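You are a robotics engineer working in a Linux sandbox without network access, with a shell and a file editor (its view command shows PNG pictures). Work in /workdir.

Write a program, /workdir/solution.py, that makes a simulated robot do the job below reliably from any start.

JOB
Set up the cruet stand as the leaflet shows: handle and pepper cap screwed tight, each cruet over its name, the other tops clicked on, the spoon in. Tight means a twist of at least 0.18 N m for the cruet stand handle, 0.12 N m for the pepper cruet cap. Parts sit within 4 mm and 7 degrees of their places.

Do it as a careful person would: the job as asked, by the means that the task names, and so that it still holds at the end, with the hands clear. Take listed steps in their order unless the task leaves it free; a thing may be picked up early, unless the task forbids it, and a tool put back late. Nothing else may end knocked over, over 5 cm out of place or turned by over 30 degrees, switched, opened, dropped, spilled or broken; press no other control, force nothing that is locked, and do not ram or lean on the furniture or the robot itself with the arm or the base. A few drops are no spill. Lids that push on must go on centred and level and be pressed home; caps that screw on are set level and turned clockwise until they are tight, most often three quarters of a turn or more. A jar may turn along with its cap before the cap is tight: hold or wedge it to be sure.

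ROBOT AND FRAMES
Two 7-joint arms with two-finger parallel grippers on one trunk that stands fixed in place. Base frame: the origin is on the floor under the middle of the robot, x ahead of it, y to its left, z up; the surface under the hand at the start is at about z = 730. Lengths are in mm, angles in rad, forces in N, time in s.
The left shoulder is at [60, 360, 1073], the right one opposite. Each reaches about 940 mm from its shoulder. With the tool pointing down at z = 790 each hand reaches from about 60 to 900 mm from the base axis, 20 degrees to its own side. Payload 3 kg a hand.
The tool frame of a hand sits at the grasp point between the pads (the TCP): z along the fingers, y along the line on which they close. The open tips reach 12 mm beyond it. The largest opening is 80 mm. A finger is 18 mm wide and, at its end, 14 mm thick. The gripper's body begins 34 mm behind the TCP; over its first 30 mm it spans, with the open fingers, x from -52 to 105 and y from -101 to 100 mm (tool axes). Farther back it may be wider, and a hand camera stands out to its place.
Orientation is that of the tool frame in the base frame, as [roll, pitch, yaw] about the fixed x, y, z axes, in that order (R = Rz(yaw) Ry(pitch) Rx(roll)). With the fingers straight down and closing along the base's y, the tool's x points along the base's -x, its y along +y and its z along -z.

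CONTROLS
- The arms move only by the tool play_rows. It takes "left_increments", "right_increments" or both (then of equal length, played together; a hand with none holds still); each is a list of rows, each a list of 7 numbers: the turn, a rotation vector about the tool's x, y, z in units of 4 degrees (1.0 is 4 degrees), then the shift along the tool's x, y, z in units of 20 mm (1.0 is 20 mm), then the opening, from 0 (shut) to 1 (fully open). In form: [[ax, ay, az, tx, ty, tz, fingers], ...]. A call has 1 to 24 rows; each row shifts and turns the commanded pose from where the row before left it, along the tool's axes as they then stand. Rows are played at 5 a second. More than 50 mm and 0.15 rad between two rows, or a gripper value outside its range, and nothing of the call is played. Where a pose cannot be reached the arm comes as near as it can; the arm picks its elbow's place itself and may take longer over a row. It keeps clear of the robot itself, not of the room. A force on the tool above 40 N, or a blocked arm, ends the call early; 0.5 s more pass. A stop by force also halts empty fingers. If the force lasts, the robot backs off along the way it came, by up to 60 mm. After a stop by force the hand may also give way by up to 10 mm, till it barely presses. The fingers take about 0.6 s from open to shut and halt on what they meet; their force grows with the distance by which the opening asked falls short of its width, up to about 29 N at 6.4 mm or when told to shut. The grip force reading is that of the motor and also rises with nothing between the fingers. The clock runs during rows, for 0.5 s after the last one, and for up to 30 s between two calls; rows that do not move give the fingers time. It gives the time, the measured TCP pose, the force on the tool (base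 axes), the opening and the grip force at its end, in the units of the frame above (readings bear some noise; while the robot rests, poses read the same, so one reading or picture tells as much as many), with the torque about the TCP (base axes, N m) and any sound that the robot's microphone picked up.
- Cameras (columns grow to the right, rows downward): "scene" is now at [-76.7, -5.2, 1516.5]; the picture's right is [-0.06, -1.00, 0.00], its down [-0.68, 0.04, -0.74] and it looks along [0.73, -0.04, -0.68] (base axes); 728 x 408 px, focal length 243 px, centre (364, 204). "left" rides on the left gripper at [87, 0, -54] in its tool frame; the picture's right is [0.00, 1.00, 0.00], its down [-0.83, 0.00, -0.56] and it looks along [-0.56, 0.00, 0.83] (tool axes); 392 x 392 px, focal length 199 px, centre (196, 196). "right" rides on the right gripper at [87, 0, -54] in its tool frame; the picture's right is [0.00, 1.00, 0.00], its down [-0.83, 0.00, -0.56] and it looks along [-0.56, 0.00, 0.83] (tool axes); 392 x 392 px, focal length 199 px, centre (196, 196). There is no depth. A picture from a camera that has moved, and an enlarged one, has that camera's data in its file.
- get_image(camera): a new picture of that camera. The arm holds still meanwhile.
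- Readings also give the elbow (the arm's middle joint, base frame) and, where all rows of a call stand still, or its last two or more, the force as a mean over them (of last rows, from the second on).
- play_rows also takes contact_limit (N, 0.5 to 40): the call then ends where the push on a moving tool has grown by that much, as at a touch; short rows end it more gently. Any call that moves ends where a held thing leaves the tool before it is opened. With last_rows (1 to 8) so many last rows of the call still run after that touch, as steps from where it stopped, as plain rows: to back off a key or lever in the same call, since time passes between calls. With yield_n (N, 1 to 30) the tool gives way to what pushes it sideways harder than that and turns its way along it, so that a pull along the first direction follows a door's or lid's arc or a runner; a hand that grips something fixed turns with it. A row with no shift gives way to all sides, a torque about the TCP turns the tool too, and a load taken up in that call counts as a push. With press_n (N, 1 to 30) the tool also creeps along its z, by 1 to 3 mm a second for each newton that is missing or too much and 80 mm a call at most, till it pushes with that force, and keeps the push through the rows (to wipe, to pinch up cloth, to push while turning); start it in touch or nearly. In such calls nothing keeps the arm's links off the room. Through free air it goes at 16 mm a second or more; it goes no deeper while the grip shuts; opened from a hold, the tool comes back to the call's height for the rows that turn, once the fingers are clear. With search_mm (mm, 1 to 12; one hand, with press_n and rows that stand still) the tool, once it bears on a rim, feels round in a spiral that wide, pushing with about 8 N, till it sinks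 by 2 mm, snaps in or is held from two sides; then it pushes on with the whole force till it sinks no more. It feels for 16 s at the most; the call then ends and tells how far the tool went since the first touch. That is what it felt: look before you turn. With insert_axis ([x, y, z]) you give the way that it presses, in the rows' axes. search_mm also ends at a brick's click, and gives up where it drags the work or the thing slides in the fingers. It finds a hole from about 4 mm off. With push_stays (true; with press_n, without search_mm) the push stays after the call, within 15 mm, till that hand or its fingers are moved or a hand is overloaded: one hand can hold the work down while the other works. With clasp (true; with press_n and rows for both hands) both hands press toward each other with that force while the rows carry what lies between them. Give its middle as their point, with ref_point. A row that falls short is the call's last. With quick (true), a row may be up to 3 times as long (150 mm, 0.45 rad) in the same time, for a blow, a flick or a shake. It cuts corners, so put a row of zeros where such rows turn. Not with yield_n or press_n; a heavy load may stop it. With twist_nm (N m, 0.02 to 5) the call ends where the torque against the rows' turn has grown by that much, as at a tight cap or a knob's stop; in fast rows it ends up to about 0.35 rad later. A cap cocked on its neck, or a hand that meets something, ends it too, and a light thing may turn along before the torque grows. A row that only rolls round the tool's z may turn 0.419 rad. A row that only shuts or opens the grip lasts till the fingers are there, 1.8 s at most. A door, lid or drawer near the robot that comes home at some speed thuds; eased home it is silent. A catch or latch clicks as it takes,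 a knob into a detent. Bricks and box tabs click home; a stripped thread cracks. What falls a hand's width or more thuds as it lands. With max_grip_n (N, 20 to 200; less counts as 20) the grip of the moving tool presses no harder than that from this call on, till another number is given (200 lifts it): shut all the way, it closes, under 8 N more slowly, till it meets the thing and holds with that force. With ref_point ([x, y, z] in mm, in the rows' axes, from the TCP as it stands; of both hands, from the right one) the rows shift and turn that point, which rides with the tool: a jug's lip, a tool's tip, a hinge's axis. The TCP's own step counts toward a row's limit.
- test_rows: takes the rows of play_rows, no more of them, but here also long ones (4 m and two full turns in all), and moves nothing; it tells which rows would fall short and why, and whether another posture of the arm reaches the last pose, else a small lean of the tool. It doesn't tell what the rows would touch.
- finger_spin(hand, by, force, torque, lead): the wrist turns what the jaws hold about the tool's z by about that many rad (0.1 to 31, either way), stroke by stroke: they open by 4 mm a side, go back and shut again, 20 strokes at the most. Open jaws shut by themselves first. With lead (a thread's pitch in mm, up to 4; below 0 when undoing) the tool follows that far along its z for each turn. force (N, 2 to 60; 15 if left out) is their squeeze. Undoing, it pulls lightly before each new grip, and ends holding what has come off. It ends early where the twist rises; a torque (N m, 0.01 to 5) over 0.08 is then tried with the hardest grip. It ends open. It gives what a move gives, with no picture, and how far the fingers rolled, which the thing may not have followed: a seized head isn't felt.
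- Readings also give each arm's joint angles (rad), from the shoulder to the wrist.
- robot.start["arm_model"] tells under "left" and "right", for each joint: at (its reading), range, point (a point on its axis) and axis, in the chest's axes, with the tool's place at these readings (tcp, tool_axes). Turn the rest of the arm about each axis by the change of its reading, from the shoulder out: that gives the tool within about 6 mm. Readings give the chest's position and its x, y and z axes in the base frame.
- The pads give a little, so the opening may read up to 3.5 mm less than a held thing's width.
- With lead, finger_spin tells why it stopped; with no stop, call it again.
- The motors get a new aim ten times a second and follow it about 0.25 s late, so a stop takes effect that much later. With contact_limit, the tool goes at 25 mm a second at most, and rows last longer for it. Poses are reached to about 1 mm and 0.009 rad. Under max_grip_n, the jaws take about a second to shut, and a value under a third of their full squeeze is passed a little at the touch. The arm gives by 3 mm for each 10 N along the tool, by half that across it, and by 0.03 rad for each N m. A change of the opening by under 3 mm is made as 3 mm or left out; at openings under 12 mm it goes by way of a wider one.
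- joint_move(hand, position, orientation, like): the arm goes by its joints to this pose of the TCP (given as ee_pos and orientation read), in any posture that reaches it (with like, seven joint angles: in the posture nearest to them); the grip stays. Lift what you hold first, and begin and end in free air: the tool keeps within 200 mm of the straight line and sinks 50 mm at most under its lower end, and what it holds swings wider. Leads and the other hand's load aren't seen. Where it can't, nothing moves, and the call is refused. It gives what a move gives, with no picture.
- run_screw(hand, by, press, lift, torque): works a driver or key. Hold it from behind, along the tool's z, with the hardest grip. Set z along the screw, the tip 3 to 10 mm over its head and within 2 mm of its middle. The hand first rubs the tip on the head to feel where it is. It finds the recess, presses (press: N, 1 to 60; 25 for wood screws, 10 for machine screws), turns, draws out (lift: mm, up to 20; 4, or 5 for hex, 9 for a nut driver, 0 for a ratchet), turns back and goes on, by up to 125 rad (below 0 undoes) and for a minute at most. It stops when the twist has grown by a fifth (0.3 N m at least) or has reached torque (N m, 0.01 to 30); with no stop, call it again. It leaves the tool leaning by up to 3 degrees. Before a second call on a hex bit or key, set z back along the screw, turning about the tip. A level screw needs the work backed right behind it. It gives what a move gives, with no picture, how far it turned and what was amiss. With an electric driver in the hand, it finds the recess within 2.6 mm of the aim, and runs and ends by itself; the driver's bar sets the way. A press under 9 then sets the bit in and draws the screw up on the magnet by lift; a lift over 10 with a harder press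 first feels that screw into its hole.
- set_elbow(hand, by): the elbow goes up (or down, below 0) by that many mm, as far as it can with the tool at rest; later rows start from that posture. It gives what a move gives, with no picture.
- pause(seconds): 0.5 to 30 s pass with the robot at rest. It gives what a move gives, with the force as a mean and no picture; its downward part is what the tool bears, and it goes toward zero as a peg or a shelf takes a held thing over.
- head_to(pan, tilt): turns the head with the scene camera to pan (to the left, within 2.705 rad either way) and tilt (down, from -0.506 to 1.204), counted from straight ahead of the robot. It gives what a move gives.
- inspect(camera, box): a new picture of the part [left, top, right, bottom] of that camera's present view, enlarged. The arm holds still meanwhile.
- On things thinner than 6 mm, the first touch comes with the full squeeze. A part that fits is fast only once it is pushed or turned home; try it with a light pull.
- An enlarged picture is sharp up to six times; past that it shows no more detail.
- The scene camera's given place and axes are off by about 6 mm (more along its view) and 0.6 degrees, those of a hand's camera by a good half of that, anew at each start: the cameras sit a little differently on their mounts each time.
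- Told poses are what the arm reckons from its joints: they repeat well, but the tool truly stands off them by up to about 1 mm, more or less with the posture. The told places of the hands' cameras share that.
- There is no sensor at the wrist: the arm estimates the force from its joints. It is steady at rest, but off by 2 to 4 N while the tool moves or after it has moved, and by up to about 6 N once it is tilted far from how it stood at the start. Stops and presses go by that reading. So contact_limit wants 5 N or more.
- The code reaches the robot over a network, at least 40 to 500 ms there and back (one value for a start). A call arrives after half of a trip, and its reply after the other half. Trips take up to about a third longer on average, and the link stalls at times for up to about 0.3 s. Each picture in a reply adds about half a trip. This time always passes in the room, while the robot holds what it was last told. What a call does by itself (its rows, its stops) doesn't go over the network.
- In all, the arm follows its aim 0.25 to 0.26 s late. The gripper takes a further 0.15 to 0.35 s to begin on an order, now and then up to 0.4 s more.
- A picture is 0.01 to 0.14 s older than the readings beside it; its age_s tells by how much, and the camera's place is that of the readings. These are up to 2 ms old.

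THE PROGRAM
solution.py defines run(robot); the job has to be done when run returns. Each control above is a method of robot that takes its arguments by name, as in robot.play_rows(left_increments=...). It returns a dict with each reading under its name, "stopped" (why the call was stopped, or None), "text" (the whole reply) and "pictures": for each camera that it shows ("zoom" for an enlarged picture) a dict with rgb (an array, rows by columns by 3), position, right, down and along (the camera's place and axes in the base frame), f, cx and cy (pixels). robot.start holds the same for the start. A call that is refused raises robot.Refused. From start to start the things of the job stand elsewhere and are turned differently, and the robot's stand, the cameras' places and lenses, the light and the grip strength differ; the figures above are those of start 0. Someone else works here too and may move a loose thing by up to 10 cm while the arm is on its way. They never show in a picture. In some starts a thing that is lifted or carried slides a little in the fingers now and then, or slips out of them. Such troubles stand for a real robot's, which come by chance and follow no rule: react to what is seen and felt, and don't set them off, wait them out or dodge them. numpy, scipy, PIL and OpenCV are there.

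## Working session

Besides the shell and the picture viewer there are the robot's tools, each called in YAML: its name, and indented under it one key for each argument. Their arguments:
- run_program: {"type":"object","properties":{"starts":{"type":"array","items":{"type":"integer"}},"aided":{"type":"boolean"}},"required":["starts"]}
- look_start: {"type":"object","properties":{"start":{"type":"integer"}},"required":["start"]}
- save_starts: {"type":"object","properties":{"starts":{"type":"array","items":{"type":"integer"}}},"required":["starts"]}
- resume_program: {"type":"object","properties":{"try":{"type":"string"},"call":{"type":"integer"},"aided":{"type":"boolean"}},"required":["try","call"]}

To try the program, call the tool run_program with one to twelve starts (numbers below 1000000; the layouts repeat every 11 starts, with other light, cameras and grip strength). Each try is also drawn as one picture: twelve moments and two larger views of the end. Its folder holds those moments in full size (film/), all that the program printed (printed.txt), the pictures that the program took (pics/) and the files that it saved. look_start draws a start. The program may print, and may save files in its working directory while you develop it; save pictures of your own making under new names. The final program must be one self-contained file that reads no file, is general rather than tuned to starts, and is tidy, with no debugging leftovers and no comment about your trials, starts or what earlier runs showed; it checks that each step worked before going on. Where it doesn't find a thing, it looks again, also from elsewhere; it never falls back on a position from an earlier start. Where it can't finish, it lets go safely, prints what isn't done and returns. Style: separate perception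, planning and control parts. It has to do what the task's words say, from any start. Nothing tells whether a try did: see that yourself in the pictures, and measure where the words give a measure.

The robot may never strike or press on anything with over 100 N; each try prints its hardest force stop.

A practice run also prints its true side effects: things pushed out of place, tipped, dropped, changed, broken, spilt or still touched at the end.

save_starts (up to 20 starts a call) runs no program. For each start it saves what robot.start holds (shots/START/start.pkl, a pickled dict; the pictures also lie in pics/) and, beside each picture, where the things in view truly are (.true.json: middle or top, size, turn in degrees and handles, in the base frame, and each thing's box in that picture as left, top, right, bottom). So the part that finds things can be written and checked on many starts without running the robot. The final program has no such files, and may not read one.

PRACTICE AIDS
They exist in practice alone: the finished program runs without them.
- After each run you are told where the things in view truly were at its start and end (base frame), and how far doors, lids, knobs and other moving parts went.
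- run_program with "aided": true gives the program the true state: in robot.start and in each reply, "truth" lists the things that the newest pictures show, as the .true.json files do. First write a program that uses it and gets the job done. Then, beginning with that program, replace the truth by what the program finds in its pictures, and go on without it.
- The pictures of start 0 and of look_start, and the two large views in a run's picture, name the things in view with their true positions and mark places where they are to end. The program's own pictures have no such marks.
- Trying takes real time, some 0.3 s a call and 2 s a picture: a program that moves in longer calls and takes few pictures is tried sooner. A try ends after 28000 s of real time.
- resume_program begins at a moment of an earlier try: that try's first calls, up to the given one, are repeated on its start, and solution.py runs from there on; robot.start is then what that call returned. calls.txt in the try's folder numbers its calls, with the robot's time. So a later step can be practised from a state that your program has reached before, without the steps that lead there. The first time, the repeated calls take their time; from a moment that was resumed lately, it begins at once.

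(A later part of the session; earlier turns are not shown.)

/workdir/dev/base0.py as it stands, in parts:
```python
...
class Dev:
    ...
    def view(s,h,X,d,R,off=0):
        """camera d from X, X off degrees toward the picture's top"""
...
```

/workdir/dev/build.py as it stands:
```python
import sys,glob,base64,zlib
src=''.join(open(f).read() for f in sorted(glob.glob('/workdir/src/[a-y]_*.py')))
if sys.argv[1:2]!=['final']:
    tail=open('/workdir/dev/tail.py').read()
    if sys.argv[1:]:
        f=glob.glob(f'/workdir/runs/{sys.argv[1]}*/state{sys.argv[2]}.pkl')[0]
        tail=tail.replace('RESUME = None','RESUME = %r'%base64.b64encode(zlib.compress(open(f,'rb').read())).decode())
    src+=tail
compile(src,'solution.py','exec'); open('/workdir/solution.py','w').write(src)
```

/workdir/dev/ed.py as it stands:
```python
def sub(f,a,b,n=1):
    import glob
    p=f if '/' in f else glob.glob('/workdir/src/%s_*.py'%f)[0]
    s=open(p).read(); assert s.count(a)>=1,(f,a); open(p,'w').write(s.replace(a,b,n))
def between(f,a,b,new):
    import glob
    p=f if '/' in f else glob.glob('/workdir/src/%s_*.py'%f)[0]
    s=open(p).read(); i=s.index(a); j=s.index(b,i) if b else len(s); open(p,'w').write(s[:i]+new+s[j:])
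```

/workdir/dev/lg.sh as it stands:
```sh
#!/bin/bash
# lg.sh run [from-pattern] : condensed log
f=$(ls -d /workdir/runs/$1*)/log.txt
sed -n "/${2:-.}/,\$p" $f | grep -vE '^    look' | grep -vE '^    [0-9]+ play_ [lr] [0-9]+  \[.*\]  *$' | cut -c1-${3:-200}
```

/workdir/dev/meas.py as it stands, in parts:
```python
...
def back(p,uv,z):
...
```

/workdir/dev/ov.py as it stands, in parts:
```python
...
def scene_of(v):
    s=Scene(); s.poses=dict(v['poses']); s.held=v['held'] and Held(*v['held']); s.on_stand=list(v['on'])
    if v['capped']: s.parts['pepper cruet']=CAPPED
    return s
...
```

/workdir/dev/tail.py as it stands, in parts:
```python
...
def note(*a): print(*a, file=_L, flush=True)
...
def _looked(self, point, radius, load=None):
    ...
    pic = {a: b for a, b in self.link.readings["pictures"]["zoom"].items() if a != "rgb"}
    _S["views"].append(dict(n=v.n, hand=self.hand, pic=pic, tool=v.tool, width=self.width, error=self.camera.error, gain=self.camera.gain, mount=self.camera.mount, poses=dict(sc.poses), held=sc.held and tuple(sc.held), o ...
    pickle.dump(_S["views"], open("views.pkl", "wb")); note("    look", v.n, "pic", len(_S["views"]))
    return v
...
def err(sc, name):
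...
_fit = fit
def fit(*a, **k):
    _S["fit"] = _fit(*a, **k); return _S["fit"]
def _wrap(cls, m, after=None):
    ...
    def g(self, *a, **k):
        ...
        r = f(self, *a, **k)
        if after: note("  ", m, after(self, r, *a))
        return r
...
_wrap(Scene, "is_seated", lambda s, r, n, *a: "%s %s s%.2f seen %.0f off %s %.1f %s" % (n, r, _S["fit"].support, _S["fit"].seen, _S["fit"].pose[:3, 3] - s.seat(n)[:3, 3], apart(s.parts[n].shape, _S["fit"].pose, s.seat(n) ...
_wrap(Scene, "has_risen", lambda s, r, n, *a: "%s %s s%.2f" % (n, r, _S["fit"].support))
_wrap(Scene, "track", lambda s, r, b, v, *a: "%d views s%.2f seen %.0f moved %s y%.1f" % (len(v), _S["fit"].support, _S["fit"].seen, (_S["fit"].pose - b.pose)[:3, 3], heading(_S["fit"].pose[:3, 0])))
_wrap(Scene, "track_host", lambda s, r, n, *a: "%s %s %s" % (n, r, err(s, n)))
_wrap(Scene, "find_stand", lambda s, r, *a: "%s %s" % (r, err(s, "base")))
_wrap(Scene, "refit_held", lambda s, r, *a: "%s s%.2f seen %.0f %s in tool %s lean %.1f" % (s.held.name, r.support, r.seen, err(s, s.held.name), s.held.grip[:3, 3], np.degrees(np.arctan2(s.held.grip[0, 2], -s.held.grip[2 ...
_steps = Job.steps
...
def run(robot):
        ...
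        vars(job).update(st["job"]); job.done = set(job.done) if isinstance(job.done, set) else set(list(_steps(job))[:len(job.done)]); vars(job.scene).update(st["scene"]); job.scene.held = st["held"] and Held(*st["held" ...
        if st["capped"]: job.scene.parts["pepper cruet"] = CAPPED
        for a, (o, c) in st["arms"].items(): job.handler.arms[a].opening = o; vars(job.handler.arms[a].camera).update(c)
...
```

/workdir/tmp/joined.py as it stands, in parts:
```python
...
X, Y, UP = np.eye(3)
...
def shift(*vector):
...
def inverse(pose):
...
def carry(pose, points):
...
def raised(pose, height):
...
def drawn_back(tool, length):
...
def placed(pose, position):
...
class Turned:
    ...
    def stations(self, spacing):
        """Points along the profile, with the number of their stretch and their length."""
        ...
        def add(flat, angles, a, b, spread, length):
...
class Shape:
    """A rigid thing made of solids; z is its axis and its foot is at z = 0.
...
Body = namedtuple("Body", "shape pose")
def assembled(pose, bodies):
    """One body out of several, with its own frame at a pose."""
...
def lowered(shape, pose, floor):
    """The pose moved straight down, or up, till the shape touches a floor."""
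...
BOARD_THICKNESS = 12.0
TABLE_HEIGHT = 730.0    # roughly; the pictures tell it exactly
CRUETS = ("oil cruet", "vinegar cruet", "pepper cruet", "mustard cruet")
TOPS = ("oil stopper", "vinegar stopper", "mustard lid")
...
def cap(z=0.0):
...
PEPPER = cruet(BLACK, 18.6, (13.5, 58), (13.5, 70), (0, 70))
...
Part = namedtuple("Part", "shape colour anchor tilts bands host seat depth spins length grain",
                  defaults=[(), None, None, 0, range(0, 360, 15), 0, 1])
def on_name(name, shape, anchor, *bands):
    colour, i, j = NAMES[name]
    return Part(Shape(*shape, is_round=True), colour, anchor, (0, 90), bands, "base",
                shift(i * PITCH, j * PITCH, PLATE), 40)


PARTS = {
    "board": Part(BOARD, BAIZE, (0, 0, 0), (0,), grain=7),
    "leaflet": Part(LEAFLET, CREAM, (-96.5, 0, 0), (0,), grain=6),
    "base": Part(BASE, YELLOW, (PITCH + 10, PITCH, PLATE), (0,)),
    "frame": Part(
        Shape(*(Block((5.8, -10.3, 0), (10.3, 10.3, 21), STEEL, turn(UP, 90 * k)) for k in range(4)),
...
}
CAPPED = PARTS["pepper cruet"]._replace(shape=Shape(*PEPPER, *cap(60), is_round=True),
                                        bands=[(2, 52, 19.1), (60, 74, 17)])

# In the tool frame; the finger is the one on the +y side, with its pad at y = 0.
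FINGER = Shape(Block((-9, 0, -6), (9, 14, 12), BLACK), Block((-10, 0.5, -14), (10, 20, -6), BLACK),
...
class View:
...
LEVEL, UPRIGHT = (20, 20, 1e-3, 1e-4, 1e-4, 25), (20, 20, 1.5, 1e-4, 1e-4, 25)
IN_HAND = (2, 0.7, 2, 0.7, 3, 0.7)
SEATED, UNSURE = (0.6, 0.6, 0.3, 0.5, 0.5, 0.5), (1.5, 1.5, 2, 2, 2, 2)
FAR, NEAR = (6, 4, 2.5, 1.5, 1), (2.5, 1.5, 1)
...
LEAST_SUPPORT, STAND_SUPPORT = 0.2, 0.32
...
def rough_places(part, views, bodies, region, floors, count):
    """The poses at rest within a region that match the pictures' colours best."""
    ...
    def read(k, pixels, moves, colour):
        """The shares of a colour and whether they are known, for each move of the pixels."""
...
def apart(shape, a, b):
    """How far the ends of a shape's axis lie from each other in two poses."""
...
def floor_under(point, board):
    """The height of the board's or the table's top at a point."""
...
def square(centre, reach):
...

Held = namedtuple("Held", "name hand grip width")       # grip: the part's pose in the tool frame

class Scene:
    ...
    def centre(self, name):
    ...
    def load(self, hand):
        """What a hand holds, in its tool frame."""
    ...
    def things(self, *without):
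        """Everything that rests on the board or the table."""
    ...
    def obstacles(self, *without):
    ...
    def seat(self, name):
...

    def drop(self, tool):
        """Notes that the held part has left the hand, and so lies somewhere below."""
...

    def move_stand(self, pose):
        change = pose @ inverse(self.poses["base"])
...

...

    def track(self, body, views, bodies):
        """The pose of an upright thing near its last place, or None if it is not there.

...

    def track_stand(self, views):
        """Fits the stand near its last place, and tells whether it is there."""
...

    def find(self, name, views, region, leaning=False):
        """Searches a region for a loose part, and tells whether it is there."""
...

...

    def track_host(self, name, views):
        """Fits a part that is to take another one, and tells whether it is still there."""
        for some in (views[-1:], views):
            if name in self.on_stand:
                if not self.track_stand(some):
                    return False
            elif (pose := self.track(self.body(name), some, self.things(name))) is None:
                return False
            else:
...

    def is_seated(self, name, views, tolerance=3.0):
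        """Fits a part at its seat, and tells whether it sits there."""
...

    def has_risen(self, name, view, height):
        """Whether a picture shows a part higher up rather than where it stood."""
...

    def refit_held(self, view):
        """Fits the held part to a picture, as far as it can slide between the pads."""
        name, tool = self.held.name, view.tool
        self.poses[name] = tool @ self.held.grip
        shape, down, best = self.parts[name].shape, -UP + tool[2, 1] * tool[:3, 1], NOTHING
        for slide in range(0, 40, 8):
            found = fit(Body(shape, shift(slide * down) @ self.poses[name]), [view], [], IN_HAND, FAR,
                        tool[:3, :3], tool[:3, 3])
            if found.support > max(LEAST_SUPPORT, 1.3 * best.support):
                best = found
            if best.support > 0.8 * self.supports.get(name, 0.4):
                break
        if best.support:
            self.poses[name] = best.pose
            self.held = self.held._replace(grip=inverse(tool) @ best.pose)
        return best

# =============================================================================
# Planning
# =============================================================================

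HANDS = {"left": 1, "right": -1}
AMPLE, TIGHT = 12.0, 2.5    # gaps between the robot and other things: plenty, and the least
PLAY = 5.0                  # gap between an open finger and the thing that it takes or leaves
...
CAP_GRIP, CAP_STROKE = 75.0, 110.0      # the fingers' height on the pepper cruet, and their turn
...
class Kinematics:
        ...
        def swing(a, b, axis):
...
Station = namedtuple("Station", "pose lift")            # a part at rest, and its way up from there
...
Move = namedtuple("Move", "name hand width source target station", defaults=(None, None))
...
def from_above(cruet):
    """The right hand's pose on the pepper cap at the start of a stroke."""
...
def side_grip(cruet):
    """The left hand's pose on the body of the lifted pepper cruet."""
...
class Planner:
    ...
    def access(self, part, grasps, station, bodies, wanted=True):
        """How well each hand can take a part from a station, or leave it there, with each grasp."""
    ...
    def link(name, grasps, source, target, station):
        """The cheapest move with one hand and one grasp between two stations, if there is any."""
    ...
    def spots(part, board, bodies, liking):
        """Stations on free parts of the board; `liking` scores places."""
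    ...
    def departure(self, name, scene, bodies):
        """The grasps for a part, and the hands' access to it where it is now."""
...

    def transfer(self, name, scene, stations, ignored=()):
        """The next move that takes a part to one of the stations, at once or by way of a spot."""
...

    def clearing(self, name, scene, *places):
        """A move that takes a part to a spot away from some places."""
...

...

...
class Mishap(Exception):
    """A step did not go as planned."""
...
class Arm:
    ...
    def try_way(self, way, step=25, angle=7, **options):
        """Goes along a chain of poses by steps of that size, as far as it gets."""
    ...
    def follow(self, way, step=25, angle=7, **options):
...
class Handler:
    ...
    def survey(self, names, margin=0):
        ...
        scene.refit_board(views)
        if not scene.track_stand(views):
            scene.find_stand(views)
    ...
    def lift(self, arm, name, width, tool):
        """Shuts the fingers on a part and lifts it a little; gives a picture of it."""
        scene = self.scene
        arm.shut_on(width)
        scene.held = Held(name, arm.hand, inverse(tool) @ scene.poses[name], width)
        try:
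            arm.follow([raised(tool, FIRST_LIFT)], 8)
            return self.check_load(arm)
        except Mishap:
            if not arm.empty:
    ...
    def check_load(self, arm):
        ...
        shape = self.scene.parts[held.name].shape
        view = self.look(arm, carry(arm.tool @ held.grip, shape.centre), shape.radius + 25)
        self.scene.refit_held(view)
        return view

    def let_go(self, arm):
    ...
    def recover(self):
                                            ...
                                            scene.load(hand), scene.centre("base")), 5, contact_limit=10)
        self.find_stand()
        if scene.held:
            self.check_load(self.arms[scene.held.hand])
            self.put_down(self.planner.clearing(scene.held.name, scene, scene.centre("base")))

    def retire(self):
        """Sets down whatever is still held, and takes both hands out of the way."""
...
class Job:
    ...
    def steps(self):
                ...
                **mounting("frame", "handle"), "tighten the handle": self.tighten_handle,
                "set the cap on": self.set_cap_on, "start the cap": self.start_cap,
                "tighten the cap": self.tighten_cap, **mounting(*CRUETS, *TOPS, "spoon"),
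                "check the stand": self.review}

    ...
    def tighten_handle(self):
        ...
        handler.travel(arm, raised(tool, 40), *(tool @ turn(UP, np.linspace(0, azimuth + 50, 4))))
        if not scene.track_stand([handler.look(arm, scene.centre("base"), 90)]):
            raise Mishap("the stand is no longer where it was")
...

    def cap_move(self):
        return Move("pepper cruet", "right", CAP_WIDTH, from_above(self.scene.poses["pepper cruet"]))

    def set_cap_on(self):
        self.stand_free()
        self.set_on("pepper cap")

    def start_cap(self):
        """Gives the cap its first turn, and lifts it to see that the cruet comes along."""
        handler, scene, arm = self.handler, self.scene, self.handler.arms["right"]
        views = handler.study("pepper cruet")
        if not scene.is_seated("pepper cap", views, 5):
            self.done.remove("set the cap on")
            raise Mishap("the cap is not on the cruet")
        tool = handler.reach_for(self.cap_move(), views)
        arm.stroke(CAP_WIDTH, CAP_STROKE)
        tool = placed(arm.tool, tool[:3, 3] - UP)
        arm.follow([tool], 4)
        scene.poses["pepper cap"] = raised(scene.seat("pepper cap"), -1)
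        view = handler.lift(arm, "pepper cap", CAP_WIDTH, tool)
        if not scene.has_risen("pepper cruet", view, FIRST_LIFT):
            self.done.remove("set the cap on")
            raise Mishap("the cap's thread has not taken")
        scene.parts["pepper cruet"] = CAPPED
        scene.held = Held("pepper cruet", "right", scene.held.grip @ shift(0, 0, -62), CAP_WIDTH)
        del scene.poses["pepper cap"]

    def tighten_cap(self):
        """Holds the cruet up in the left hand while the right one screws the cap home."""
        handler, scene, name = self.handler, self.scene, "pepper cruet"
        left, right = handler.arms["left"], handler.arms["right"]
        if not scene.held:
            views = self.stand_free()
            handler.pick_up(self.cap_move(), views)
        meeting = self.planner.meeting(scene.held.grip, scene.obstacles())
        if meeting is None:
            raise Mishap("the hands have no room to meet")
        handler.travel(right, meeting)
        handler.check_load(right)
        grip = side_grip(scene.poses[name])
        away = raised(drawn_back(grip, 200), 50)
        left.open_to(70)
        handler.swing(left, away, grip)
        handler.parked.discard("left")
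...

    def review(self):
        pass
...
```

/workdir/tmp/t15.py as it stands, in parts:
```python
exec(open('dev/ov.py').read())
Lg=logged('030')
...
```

View /workdir/tmp/a.png

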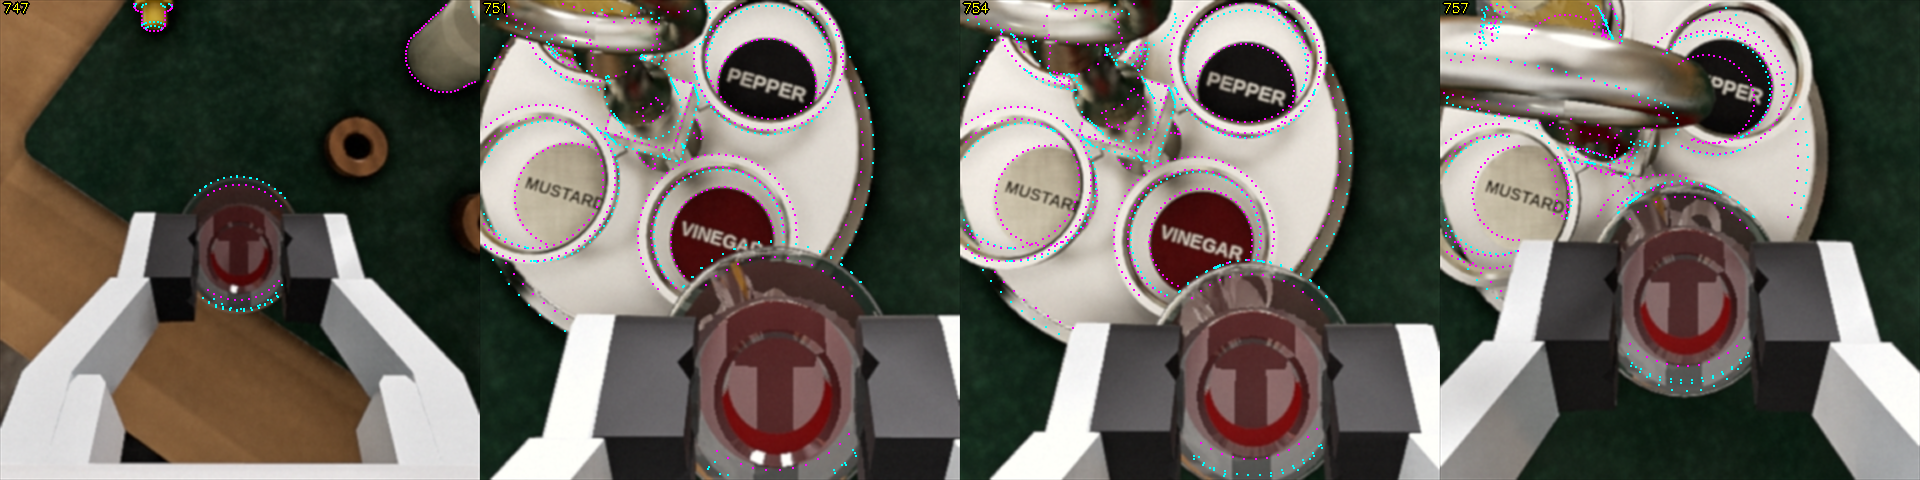

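```bash
cd /workdir && python - <<'E'
exec(open('dev/ed.py').read())
between('b','CAPPED = PARTS','# In the tool frame','''LOOSELY_CAPPED, CAPPED = (
    PARTS["pepper cruet"]._replace(shape=Shape(*PEPPER, *cap(z), is_round=True, vagueness=0.4),
                                   bands=[(2, 52, 19.1), (z, z + 14, 17)]) for z in (65, 60))

''')
sub('b','return Part(Shape(*shape, is_round=True), colour','return Part(Shape(*shape, is_round=True, vagueness=0.3), colour')
sub('c','IN_HAND = (2, 0.7, 2, 0.7, 3, 0.7)','IN_HAND, SLIDING = (0.8, 0.7, 0.8, 0.4, 0.8, 0.4), (3, 0.7, 3, 0.7, 5, 0.7)')
sub('c','''Held = namedtuple("Held", "name hand grip width")       # grip: the part's pose in the tool frame''','''# grip: the part's pose in the tool frame.  taken: that pose when it was gripped, or last slid.
Held = namedtuple("Held", "name hand width grip taken")''')
sub('c','''    def drop(self, tool):''','''    def hold(self, name, hand, width, grip):
        self.held = Held(name, hand, width, grip, grip)

    def drop(self, tool):''')
between('c','    def track(self, body, views, bodies):','    def find(self, name','''    def standing(self, name):
        """An upright thing as it stands on the ground; the base comes with all that is on it."""
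        names = self.on_stand if name == "base" else [name]
        shape, pose = assembled(self.poses[name], map(self.body, names)) if names[1:] else self.body(name)
        floor = floor_under(pose[:3, 3], self.poses["board"])
        return Body(shape, raised(pose, floor - pose[2, 3])), self.things(*names)

    def track(self, name, views):
        """Fits an upright thing near its last place, and tells whether the last picture shows it there.

        Its height is left a little free, since that is where an arm's own error shows most.
        """
        body, bodies = self.standing(name)
        found = fit(body, views, bodies, UPRIGHT)
        last = fit(Body(body.shape, found.pose), views[-1:], bodies, UNSURE, NEAR)
        moved = apart(body.shape, found.pose, body.pose) > 5
        if (found.support < (STAND_SUPPORT if moved else LEAST_SUPPORT)
                or last.support < LEAST_SUPPORT and last.seen > 0.6 * found.seen / len(views)):
            return False
        if name == "base":
            self.move_stand(found.pose)
        self.poses[name] = found.pose
        return True

    def find_stand(self, views):
        """Searches round the stand's last place for it."""
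        (shape, base), bodies = self.standing("base")
        part = PARTS["base"]._replace(shape=shape, grain=2)
        starts = rough_places(part, views, bodies, square(base[:3, 3], 180), [base[2, 3]], 4)
        found = max((fit(Body(shape, pose), views, bodies, LEVEL, (10,) + FAR)
                     for pose in [base, *starts]), key=merit)
        if found.support > STAND_SUPPORT:
            self.move_stand(found.pose)
        return found.support > STAND_SUPPORT

''')
between('c','    def track_host(self, name, views):','    def is_seated','''    def track_host(self, name, views):
        """Fits a part that is to take another one, and tells whether it is still there."""
        there = self.track("base" if name in self.on_stand else name, views)
        if there and name in self.on_stand[1:]:
            self.poses[name] = fit(self.body(name), views, self.things(name), SEATED, NEAR).pose
        return there

''')
between('c','    def has_risen(self',None,'''    def refit_held(self, view):
        """Fits the held part to a picture; it counts as having slid only on clear evidence."""
        held, tool = self.held, view.tool
        shape, down = self.parts[held.name].shape, -UP + tool[2, 1] * tool[:3, 1]

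        def fitted(slide, spread):
            return fit(Body(shape, shift(slide * down) @ tool @ held.taken), [view], [], spread, FAR,
                       tool[:3, :3], tool[:3, 3])

        best = firm = fitted(0, IN_HAND)
        for slide in range(0, 40, 8):
            found = fitted(slide, SLIDING)
            if found.support > max(LEAST_SUPPORT, (1.3 if slide else 1.15) * best.support):
                best = found
            if best.support > 0.8 * self.supports.get(held.name, 0.4):
                break
        if best.support > LEAST_SUPPORT:
            grip = inverse(tool) @ best.pose
            self.held = held._replace(grip=grip, taken=held.taken if best is firm else grip)
        self.poses[held.name] = tool @ self.held.grip
        return best
''')
sub('f','if not scene.track_stand(views):','if not scene.track("base", views):')
sub('f','scene.held = Held(name, arm.hand, inverse(tool) @ scene.poses[name], width)','scene.hold(name, arm.hand, width, centred(scene.parts[name], inverse(tool) @ scene.poses[name], width))')
sub('f','''        """Shuts the fingers on a part and lifts it a little; gives a picture of it."""''','''        """Shuts the fingers on a part and lifts it a little; sets it back if it slips."""''')
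sub('f','''scene.hold(name, arm.hand, width, centred(scene.parts[name], inverse(tool) @ scene.poses[name], width))''','''scene.hold(name, arm.hand, width, inverse(tool) @ scene.poses[name])''')
sub('f','            return self.check_load(arm)\n','            self.check_load(arm)\n')
sub('f','''        view = self.look(arm, carry(arm.tool @ held.grip, shape.centre), shape.radius + 25)
        self.scene.refit_held(view)
        return view
''','''        self.scene.refit_held(self.look(arm, carry(arm.tool @ held.grip, shape.centre), shape.radius + 25))
''')
between('f','    def retire(self):',None,'''    def lay_aside(self):
        scene = self.scene
        if scene.held:
            self.check_load(self.arms[scene.held.hand])
            self.put_down(self.planner.clearing(scene.held.name, scene, scene.centre("base")))

    def retire(self):
        """Sets down whatever is still held, and takes both hands out of the way."""
        with suppress(Mishap):
            self.lay_aside()
        for hand, arm in self.arms.items():
            with suppress(Mishap):
                if self.scene.load(hand):
                    arm.feel(placed(arm.tool, arm.tool[:3, 3] * (1, 1, 0) + TABLE_HEIGHT * UP))
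                    self.let_go(arm)
            with suppress(Mishap):
                self.park(hand)
''')
sub('f','''        self.find_stand()
        if scene.held:
            self.check_load(self.arms[scene.held.hand])
            self.put_down(self.planner.clearing(scene.held.name, scene, scene.centre("base")))
''','''        self.find_stand()
        self.lay_aside()
''')
sub('g','scene.track_stand([handler.look(arm, scene.centre("base"), 90)])','scene.track("base", [handler.look(arm, scene.centre("base"), 90)])')
sub('g','''"set the cap on": self.set_cap_on, "start the cap": self.start_cap,
                "tighten the cap": self.tighten_cap, **mounting(*CRUETS, *TOPS, "spoon"),
                "check the stand": self.review}''','''"set the cap on": self.set_cap_on, "tighten the cap": self.tighten_cap,
                **mounting(*CRUETS, *TOPS, "spoon"), "check the stand": self.review}''')
between('g','    def cap_move(self):','    def review(self):','''    def set_cap_on(self):
        self.stand_free()
        self.set_on("pepper cap")
        self.scene.parts["pepper cruet"] = LOOSELY_CAPPED
        del self.scene.poses["pepper cap"]

    def lift_by_cap(self):
        """Gives the cap its first turn with the right hand, and holds the cruet up by it."""
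        handler, scene, name = self.handler, self.scene, "pepper cruet"
        arm, views = handler.arms["right"], self.stand_free()
        tool = handler.reach_for(Move(name, "right", CAP_WIDTH, from_above(scene.poses[name])), views)
        arm.stroke(CAP_WIDTH, CAP_STROKE)
        tool = placed(arm.tool, tool[:3, 3] - UP)
        arm.follow([tool], 4)
        handler.lift(arm, name, CAP_WIDTH, tool)
        meeting = self.planner.meeting(scene.held.grip, scene.obstacles())
        if meeting is None:
            raise Mishap("the hands have no room to meet")
        handler.travel(arm, meeting)
        handler.check_load(arm)

    def screw_cap(self):
        """Screws the cap home while the left hand holds the cruet; the right one takes it back."""
        arm, scene = self.handler.arms["right"], self.scene
        try:
            for _ in range(4):
                arm.open_to(CAP_WIDTH + 2 * PLAY)
                arm.spin(CAP_TWIST + SPARE)
                scene.parts["pepper cruet"] = CAPPED
                torque = arm.twist_home(CAP_WIDTH, CAP_TWIST + SPARE)
                print("cap", torque)
                if torque > CAP_TWIST + SURE:
                    return self.done.add("tighten the cap")
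            raise Mishap("the cap did not get tight")
        finally:
            arm.open_to(0)
            arm.rest()
            scene.hold("pepper cruet", "right", CAP_WIDTH, inverse(arm.tool) @ scene.poses["pepper cruet"])

    def tighten_cap(self):
        """Tightens the cap between both hands, since the light cruet would turn along with it."""
        handler, scene, name = self.handler, self.scene, "pepper cruet"
        left, right = handler.arms["left"], handler.arms["right"]
        self.lift_by_cap()
        grip = side_grip(scene.poses[name])
        away = raised(drawn_back(grip, 200), 50)
        left.open_to(70)
        handler.swing(left, away, grip)
        handler.parked.discard("left")
        try:
            left.follow([drawn_back(grip, 70)])
            left.follow([grip], 5, contact_limit=8)
            left.open_to(0)
            left.rest()
            if left.empty and not right.empty:
                scene.uncap()
                self.done.remove("set the cap on")
            left.check_width(CRUET_WIDTH)
            self.screw_cap()
        finally:
            left.open_to(70)
            left.try_way([drawn_back(left.tool, 70), away])
            handler.park("left")
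        handler.check_load(right)
        handler.put_down(self.planner.stopover(name, scene, self.seat_of(name)[0])
                         or self.planner.clearing(name, scene, scene.centre("base")))

''')
sub('c','''    def move_stand(self, pose):''','''    def uncap(self):
        """Notes that the hand holds the pepper cap alone, and that its cruet has to be looked for."""
        name, held = "pepper cruet", self.held
        self.parts[name] = PARTS[name]
        self.poses["pepper cap"] = self.seat("pepper cap")
        self.hold("pepper cap", held.hand, held.width, held.grip @ PARTS["pepper cap"].seat)
        del self.poses[name]

    def move_stand(self, pose):''')
between('d','    def transfer(self, name','    def clearing(self','''    def transfer(self, name, scene, stations, ignored=(), at_once=True):
        """The next move that takes a part to one of the stations, at once or by way of a spot."""
        part, bodies = scene.parts[name], scene.obstacles(name, *ignored)
        grasps, source = self.departure(name, scene, bodies)
        usable = np.any([np.isfinite(access.cost).any(1) for access in source.values()], 0)
        if not usable.any():
            return None
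        for station in stations * at_once:
            move = self.link(name, grasps, source, self.access(part, grasps, station, bodies, usable),
                             station)
            if move:
                return move
        target = self.access(part, grasps, stations[0], bodies)
        if not any(np.isfinite(access.cost).any() for access in target.values()):
            return None
        board = scene.poses["board"]
        for spot in self.spots(part, board, bodies,
                               lambda places: -np.abs(places[:, 1]) / 8 - places[:, 0] / 12):
            move = self.link(name, grasps, source, self.access(part, grasps, spot, bodies, usable), spot)
            rest = Station(lowered(part.shape, spot.pose, board[2, 3] + BOARD_THICKNESS), spot.lift)
            if move and self.link(name, grasps, self.access(part, grasps, rest, bodies), target, None):
                return move
        return None

''')
sub('g','self.planner.stopover(name, scene, self.seat_of(name)[0])','self.planner.transfer(name, scene, self.seat_of(name), at_once=False)')
s=open('dev/tail.py').read()
s=s.replace('capped=sc.parts["pepper cruet"] is CAPPED','capped=(sc.parts["pepper cruet"] is CAPPED) + 2 * (sc.parts["pepper cruet"] is LOOSELY_CAPPED)')
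s=s.replace('job.scene.parts["pepper cruet"] = CAPPED','job.scene.parts["pepper cruet"] = [0, CAPPED, LOOSELY_CAPPED][st["capped"]]')
s=s.replace('''_wrap(Scene, "has_risen", lambda s, r, n, *a: "%s %s s%.2f" % (n, r, _S["fit"].support))\n''','')
i=s.index('_wrap(Scene, "track", '); j=s.index('\n',i)
s=s[:i]+'''_wrap(Scene, "track", lambda s, r, n, v, *a: "%s %s %d views s%.2f/%.2f seen %.0f/%.0f %s" % (n, r, len(v), _S["fit2"].support, _S["fit"].support, _S["fit2"].seen, _S["fit"].seen, err(s, n)))'''+s[j:]
s=s.replace('''    _S["fit"] = _fit(*a, **k); return _S["fit"]''','''    _S["fit2"] = _S.get("fit"); _S["fit"] = _fit(*a, **k); return _S["fit"]''')
s=s.replace('''_wrap(Scene, "track_host", lambda s, r, n, *a: "%s %s %s" % (n, r, err(s, n)))''','''_wrap(Scene, "track_host", lambda s, r, n, *a: "%s %s" % (r, err(s, n)) if n in s.on_stand[1:] else "")''')
s=s.replace('''        if after: note("  ", m, after(self, r, *a))''','''        if after and (t := after(self, r, *a)): note("  ", m, t)''')
s=s.replace('''"%s s%.2f seen %.0f %s in tool %s lean %.1f" % (s.held.name, r.support,''','''"%s%s s%.2f seen %.0f %s in tool %s lean %.1f" % (s.held.name, " SLID" * (s.held.taken is s.held.grip), r.support,''')
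open('dev/tail.py','w').write(s)
s=open('dev/ov.py').read()
s=s.replace("s.held=v['held'] and Held(*v['held'])","s.held=v['held'] and (Held(*v['held']) if len(v['held'])==5 else Held(*v['held'][:2],v['held'][3],v['held'][2],v['held'][2]))").replace("s.parts['pepper cruet']=CAPPED","s.parts['pepper cruet']=[0,CAPPED,LOOSELY_CAPPED][v['capped']]")
open('dev/ov.py','w').write(s)
E
grep -n "track_stand\|has_risen\|Held(" src/*.py dev/*.py | cut -c1-140; python dev/build.py 031 716
```

```text
src/c_perception.py:381:        self.held = Held(name, hand, width, grip, grip)
dev/ov.py:9:    s=Scene(); s.poses=dict(v['poses']); s.held=v['held'] and (Held(*v['held']) if len(v['held'])==5 else Held(*v['held'][:2],v[
dev/tail.py:81:        vars(job).update(st["job"]); job.done = set(job.done) if isinstance(job.done, set) else set(list(_steps(job))[:len(jo
```

resume_program:
  try: "031_start0"
  call: 716
  aided: true

```text
start 0: the program ran to its end; ended at 2051 s after 368 calls; force stops 0; side effects: none; picture: runs/032_start0/film.png
truly, at the start (base frame, mm): cruet stand base middle [741.0, -47.0, 782.0], turned -91.0 degrees; cruet ring frame middle [839.0, -381.0, 752.0], turned 88.0 degrees; oil cruet middle [793.0, 218.0, 784.0], turned -1.0 degrees; vinegar cruet middle [622.0, 205.0, 784.0], turned -77.0 degrees; pepper cruet middle [873.0, 84.0, 777.0], turned 131.0 degrees; mustard cruet middle [870.0, -26.0, 774.0], turned 7.0 degrees; mustard spoon middle [851.0, -253.0, 751.0], turned -92.0 degrees; cruet stand handle middle [665.0, -277.0, 749.0], turned 36.0 degrees; oil stopper middle [705.0, 306.0, 752.0], turned 164.0 degrees; vinegar stopper middle [765.0, 67.0, 752.0], turned -2.0 degrees; pepper cruet cap middle [753.0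, -216.0, 755.0], turned 173.0 degrees; mustard cruet lid middle [603.0, -395.0, 750.0], turned -141.0 degrees; green baize board middle [741.0, -47.0, 758.0], turned -91.0 degrees
truly, at the end (base frame, mm): cruet stand base middle [741.0, -47.0, 782.0], turned -93.0 degrees; cruet ring frame middle [742.0, -48.0, 797.0], turned 178.0 degrees; oil cruet middle [771.0, -20.0, 798.0], turned 16.0 degrees; vinegar cruet middle [711.0, -75.0, 798.0], turned -80.0 degrees; pepper cruet middle [769.0, -76.0, 791.0], turned -33.0 degrees; mustard cruet middle [714.0, -18.0, 788.0], turned -32.0 degrees; mustard spoon middle [714.0, -18.0, 822.0], turned 67.0 degrees; cruet stand handle middle [741.0, -47.0, 866.0], turned 98.0 degrees; oil stopper middle [771.0, -20.0, 847.0], turned 77.0 degrees; vinegar stopper middle [711.0, -75.0, 850.0], turned -158.0 degrees; pepper cruet cap middle [769.0, -76.0, 829.0], turned -119.0 degrees; mustard cruet lid middle [714.0, -18.0, 822.0], turned -119.0 degrees
vinegar cruet short -3.3
pepper cruet short -1.9
mustard cruet short -2.3
oil stopper short 14.5
vinegar stopper short 5.9
mustard lid short 2.1
the mustard lid does not sit in its place
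spoon short 10.6
```

```bash
cd /workdir && dev/lg.sh 032 'mount the oil stopper' 250 | sed 's/ q \[[^]]*\]//; s/stopped in row/STOP/; s/(.* hand): the force on the tool changed by as much as was asked.*pose is now the measured one//' | grep -v ' joint ' | grep -vE "contact_limit': 8|refit [a-z]" | head -150
```

```text
===== mount the oil stopper () call 870 [567s]
study oil stopper [567s]
   find oil stopper True s0.60 err [ 1.3 -0.3 -0.1] t82/82 y123/164@0
reach_for oil stopper left [714.7 311.2 762.1] az-147 l32 r0 -> [771.8 -10.9 857.7] az-93 l51 r180 [579s]
   refit_held oil stopper s0.86 seen 68 err [ 0.7  0.1 -1.2] t82/83 y124/154@0 in tool [-17.7   0.3  25.7] lean 50.0
insert oil stopper left [714.2 312.1 791.6] az-146 l32 r0 -> [772.1 -11.3 858. ] az-93 l51 r180 [593s]
   refit_held oil stopper s0.77 seen 73 err [ 0.5 -1.1  0.2] t1/1 y-2/75@0 in tool [-17.6  -0.8  25.9] lean 50.0
   track base True 1 views s0.42/0.43 seen 1341/1354 err [ 1.  -1.2  0.6] t0/0 y-2/-93@0
   track_host True err [ 0.8 -1.6 -0.2] t1/0 y-2/15@0
   refit_held oil stopper s0.74 seen 73 err [ 0.7 -1.   0.7] t1/1 y-2/76@0 in tool [-17.5  -0.7  26. ] lean 50.0
   track base True 2 views s0.41/0.44 seen 2669/1336 err [ 1.6 -0.9  2.1] t0/0 y-2/-93@0
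   track_host True err [ 1.3 -1.4  1.3] t1/0 y-2/15@0
   refit_held oil stopper s0.76 seen 73 err [ 0.7 -1.   0.2] t1/1 y-2/75@0 in tool [-17.6  -0.8  25.9] lean 50.0
   track base True 3 views s0.40/0.45 seen 3766/1139 err [ 2.2 -0.2  4.1] t0/0 y-2/-93@0
   track_host True err [ 2.2 -0.6  3.2] t1/0 y-2/15@0
    912 play_ l 12 {'contact_limit': 6} [773.6 -11.2 869.1] az-93 l51 r180 F [-0.9  1.1 -1.1] Mz 0.16 w 21.6 STOP 5 (left hand): the force on the tool changed by as much as was asked; the commanded pose now li {'stopped 
    913 play_ l 8 {'press_n': 10} [773.6 -11.3 868.7] az-92 l51 r180 F [-3.1 -0.4  9.5] Mz 0.18 w 21.6  
    914 play_ l 8 {'press_n': 18} [773.7 -11.6 868.4] az-92 l51 r180 F [-4.9  0.3 17.5] Mz 0.16 w 21.6  
    915 play_ l 8 {'press_n': 26} [772.7 -11.7 856.2] az-92 l51 r180 F [-1.9  0.8  9.9] Mz -0.14 w 21.6  {'heard': 'snap'}
    916 play_ l 8 {'press_n': 1} [772.5 -11.2 856.3] az-92 l51 r180 F [-0.2  1.1  0.1] Mz -0.06 w 21.6  
let_go [646s]
   track base True 2 views s0.43/0.45 seen 2905/1478 err [ 1.  -1.1  1. ] t0/0 y-2/-93@0
   track_host True err [ 0.8 -0.1  0. ] t1/0 y-2/16@0
   is_seated oil stopper True s0.72 seen 239 off [ 0.  -0.6  0.9] 1.4 err [ 0.9 -0.3 -0.5] t0/0 y-2/77@0
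===== mount the vinegar stopper () call 923 [655s]
study vinegar stopper [655s]
   find vinegar stopper True s0.75 err [ 1.1 -1.1 -0.3] t91/91 y90/-84@0
reach_for vinegar stopper left [864.3 269.8 760.2] az-0 l9 r180 -> [703.9 -77.7 854.2] az13 l100 r180 [668s]
   refit_held vinegar stopper s0.83 seen 74 err [ 0.9 -1.1 -0.2] t91/91 y90/-85@0 in tool [-27.6  -0.4   3.7] lean 100.2
insert vinegar stopper left [864.1 269.6 789.2] az-1 l9 r180 -> [704.  -78.  854.2] az13 l100 r180 [681s]
    952 REFUSED joint_move was refused: it found no way there; nothing moved {'hand': 'left', 'position': [570.0, -30.0, 1100.0], 'orientation': [-0.0029302507909998443, -1.3879242037049087, -2.908344960211209], 'like': [0.5820732777896108, 0.3282622
   refit_held vinegar stopper s0.73 seen 77 err [-0.8 -0.7  1.2] t1/1 y103/-157@0 in tool [-27.4  -0.4   4.6] lean 99.9
   track base True 1 views s0.43/0.47 seen 432/449 err [-1.1 -1.5  2.7] t0/0 y-2/-93@0
   track_host True err [-0.8 -0.9  2.1] t0/0 y-2/-79@0
   refit_held vinegar stopper s0.72 seen 74 err [-0.1 -0.4  1.2] t1/1 y103/-157@0 in tool [-27.4  -0.1   4.6] lean 99.7
   track base True 2 views s0.48/0.54 seen 1106/686 err [-1.3 -1.8  3.2] t0/0 y-2/-93@0
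   track_host True err [-1.  -1.2  2.5] t0/0 y-2/-79@0
   refit_held vinegar stopper s0.76 seen 75 err [-0.6 -0.4  1. ] t0/0 y103/-157@0 in tool [-27.2  -0.5   4.8] lean 99.8
   track base True 3 views s0.48/0.52 seen 1568/531 err [-0.8 -1.7  3.2] t0/0 y-2/-93@0
   track_host True err [-0.8 -1.1  2.5] t0/0 y-2/-79@0
    968 play_ l 12 {'contact_limit': 6} [702.4 -79.  856.6] az12 l100 r180 F [-1.  -0.6  0.3] Mz -0.11 w 19.6 STOP 10 (left hand): the force on the tool changed by as much as was asked; the commanded pose now l {'sto
    969 play_ l 8 {'press_n': 10} [702.7 -79.1 856.3] az12 l100 r180 F [-2.1  0.7  9.8] Mz -0.09 w 19.6  
    970 play_ l 8 {'press_n': 18} [703.3 -79.  855.9] az12 l101 r180 F [-3.3  2.4 18.1] Mz -0.15 w 19.6  
    971 play_ l 8 {'press_n': 26} [704.1 -78.7 852.9] az12 l101 r180 F [-5.5  2.8 25.4] Mz -0.09 w 20.0  {'heard': 'snap'}
    972 play_ l 8 {'press_n': 1} [702.6 -78.5 853.2] az12 l100 r180 F [ 1.1 -0.6  0.7] Mz -0.06 w 20.0  
let_go [738s]
   track base True 2 views s0.40/0.46 seen 1937/785 err [-1.2 -1.5  3.1] t0/0 y-2/-93@0
   track_host True err [-1.3  0.1  2.3] t0/0 y-2/-80@0
   is_seated vinegar stopper True s0.71 seen 235 off [0.5 0.3 0.1] 0.9 err [-1.   0.2  0.9] t0/0 y-2/-158@0
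===== mount the mustard lid () call 979 [746s]
study mustard lid [746s]
   find mustard lid True s0.56 err [ 0.3 -1.2 -0.9] t0/0 y23/-141@0
reach_for mustard lid right [ 602.1 -393.4  758.8] az-52 l50 r180 -> [709.9 -16.3 834.7] az-33 l50 r180 [757s]
   refit_held mustard lid s0.76 seen 200 err [-0.1  0.1 -1. ] t0/1 y24/-140@0 in tool [-11.   -0.7  13. ] lean 50.2
insert mustard lid right [ 602.6 -393.1  788.8] az-51 l50 r180 -> [710.  -17.3 833.8] az-33 l50 r180 [774s]
   refit_held mustard lid s0.75 seen 202 err [-0.  -0.5 -0.7] t1/1 y43/-121@0 in tool [-11.1  -0.6  13.2] lean 50.1
   track base True 1 views s0.39/0.47 seen 987/1025 err [ 0.5 -0.8  2.3] t0/0 y-2/-93@0
   track_host True err [0.6 0.1 1.5] t1/0 y-2/-31@0
   refit_held mustard lid s0.72 seen 200 err [ 0.   0.1 -1.4] t1/0 y43/-120@0 in tool [-11.2  -0.8  13. ] lean 50.2
   track base True 2 views s0.41/0.47 seen 2000/1035 err [ 0.2 -0.   4.2] t0/0 y-2/-93@0
   track_host True err [0.4 0.9 3.4] t1/0 y-2/-31@0
   refit_held mustard lid s0.70 seen 200 err [ 0.5  0.  -1.3] t1/0 y44/-120@0 in tool [-11.3  -0.8  13. ] lean 50.2
   track base True 3 views s0.39/0.41 seen 2563/634 err [ 0.4 -0.2  3.3] t0/0 y-2/-93@0
   track_host True err [0.6 0.6 2.4] t1/0 y-2/-31@0
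    1021 play_ r 8 {'contact_limit': 6} [712.9 -16.7 833.7] az-31 l50 r180 F [ 0.4 -0.5  1.7] Mz 0.16 w 37.2 STOP 8 (right hand): the force on the tool changed by as much as was asked; the commanded pose now l {'stop
    1022 play_ r 8 {'press_n': 10} [712.7 -16.4 832.6] az-31 l50 r180 F [ 0.6 -2.1  8. ] Mz 0.13 w 37.2  
    1023 play_ r 8 {'press_n': 18} [713.  -16.2 830.5] az-30 l50 r180 F [-1.3 -1.  17.7] Mz 0.05 w 37.6  {'heard': 'snap'}
    1024 play_ r 8 {'press_n': 26} [712.9 -15.8 828.4] az-30 l51 r180 F [-2.8 -3.1 24.7] Mz -0.03 w 37.6  
    1025 play_ r 8 {'press_n': 1} [712.5 -17.  828.7] az-31 l50 r180 F [0.7 0.4 0.7] Mz -0.02 w 37.6  
let_go [826s]
   track base True 2 views s0.41/0.41 seen 2075/1074 err [-1.6  1.9  6.1] t0/0 y-2/-93@0
   track_host True err [-1.5  2.4  5.2] t1/0 y-2/-32@0
   is_seated mustard lid False s0.74 seen 450 off [ 1.6 -2.7 -4.1] 5.2 err [0.3 0.  1.5] t1/0 y-2/-119@0
===== mount the spoon () call 1032 [834s]
study spoon [834s]
   find spoon True s0.77 err [ 0.  -1.4 -0.5] t95/95 y-93/-92@0
reach_for spoon right [ 824.9 -253.2  756.2] az-3 l5 r0 -> [706.6 -15.4 848.1] az-17 l91 r180 [844s]
   refit_held spoon s0.49 seen 75 err [ 1.1 -1.1 -0. ] t95/95 y-92/-91@0 in tool [-60.3   0.1   6.5] lean 90.2
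insert spoon right [ 825.3 -253.1  786.3] az-3 l5 r0 -> [707.8 -15.8 848.9] az-17 l91 r180 [863s]
   refit_held spoon s0.56 seen 47 err [ 0.7 -1.  -2.3] t1/2 y73/66@0 in tool [-59.9  -0.4   7.3] lean 90.1
   track base True 1 views s0.43/0.44 seen 234/236 err [ 1.   1.3 -0.2] t0/0 y-1/-93@0
   track_host True err [ 2.  -1.  -4.9] t1/0 y-1/-119@0
   refit_held spoon s0.55 seen 47 err [ 0.5 -0.5 -2.1] t1/2 y73/66@0 in tool [-59.8  -0.6   7.7] lean 90.0
   track base True 2 views s0.43/0.47 seen 696/468 err [-0.5 -0.1  2.9] t0/0 y-2/-93@0
   track_host True err [ 0.8 -1.  -1.9] t1/0 y-2/-119@0
   refit_held spoon s0.56 seen 47 err [ 1.2 -0.9 -2.9] t1/2 y73/66@0 in tool [-59.8  -0.4   7.4] lean 90.1
   track base True 3 views s0.45/0.47 seen 1050/364 err [-0.5 -0.1  4. ] t0/0 y-2/-93@0
   track_host True err [ 0.3 -0.8 -0.9] t1/0 y-2/-119@0
    1074 play_ r 24 {'contact_limit': 6} [708.2 -17.1 845.4] az-15 l91 r180 F [ 0.7  2.  -0.2] Mz -0.32 w 12.4 STOP 23 (right hand): the force on the tool changed by as much as was asked; the commanded pose now  {'st
let_go [901s]
   track base True 2 views s0.43/0.44 seen 1550/576 err [-0.8 -0.6  2. ] t0/0 y-2/-93@0
   track_host True err [ 1.8 -0.8 -2.7] t1/0 y-2/-119@0
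   is_seated spoon True s0.52 seen 214 off [ 0.3 -0.2  1.5] 1.6 err [ 2.1 -1.2 -1.7] t1/0 y-2/67@0
===== check the stand () call 1081 [910s]
END [915s]
```

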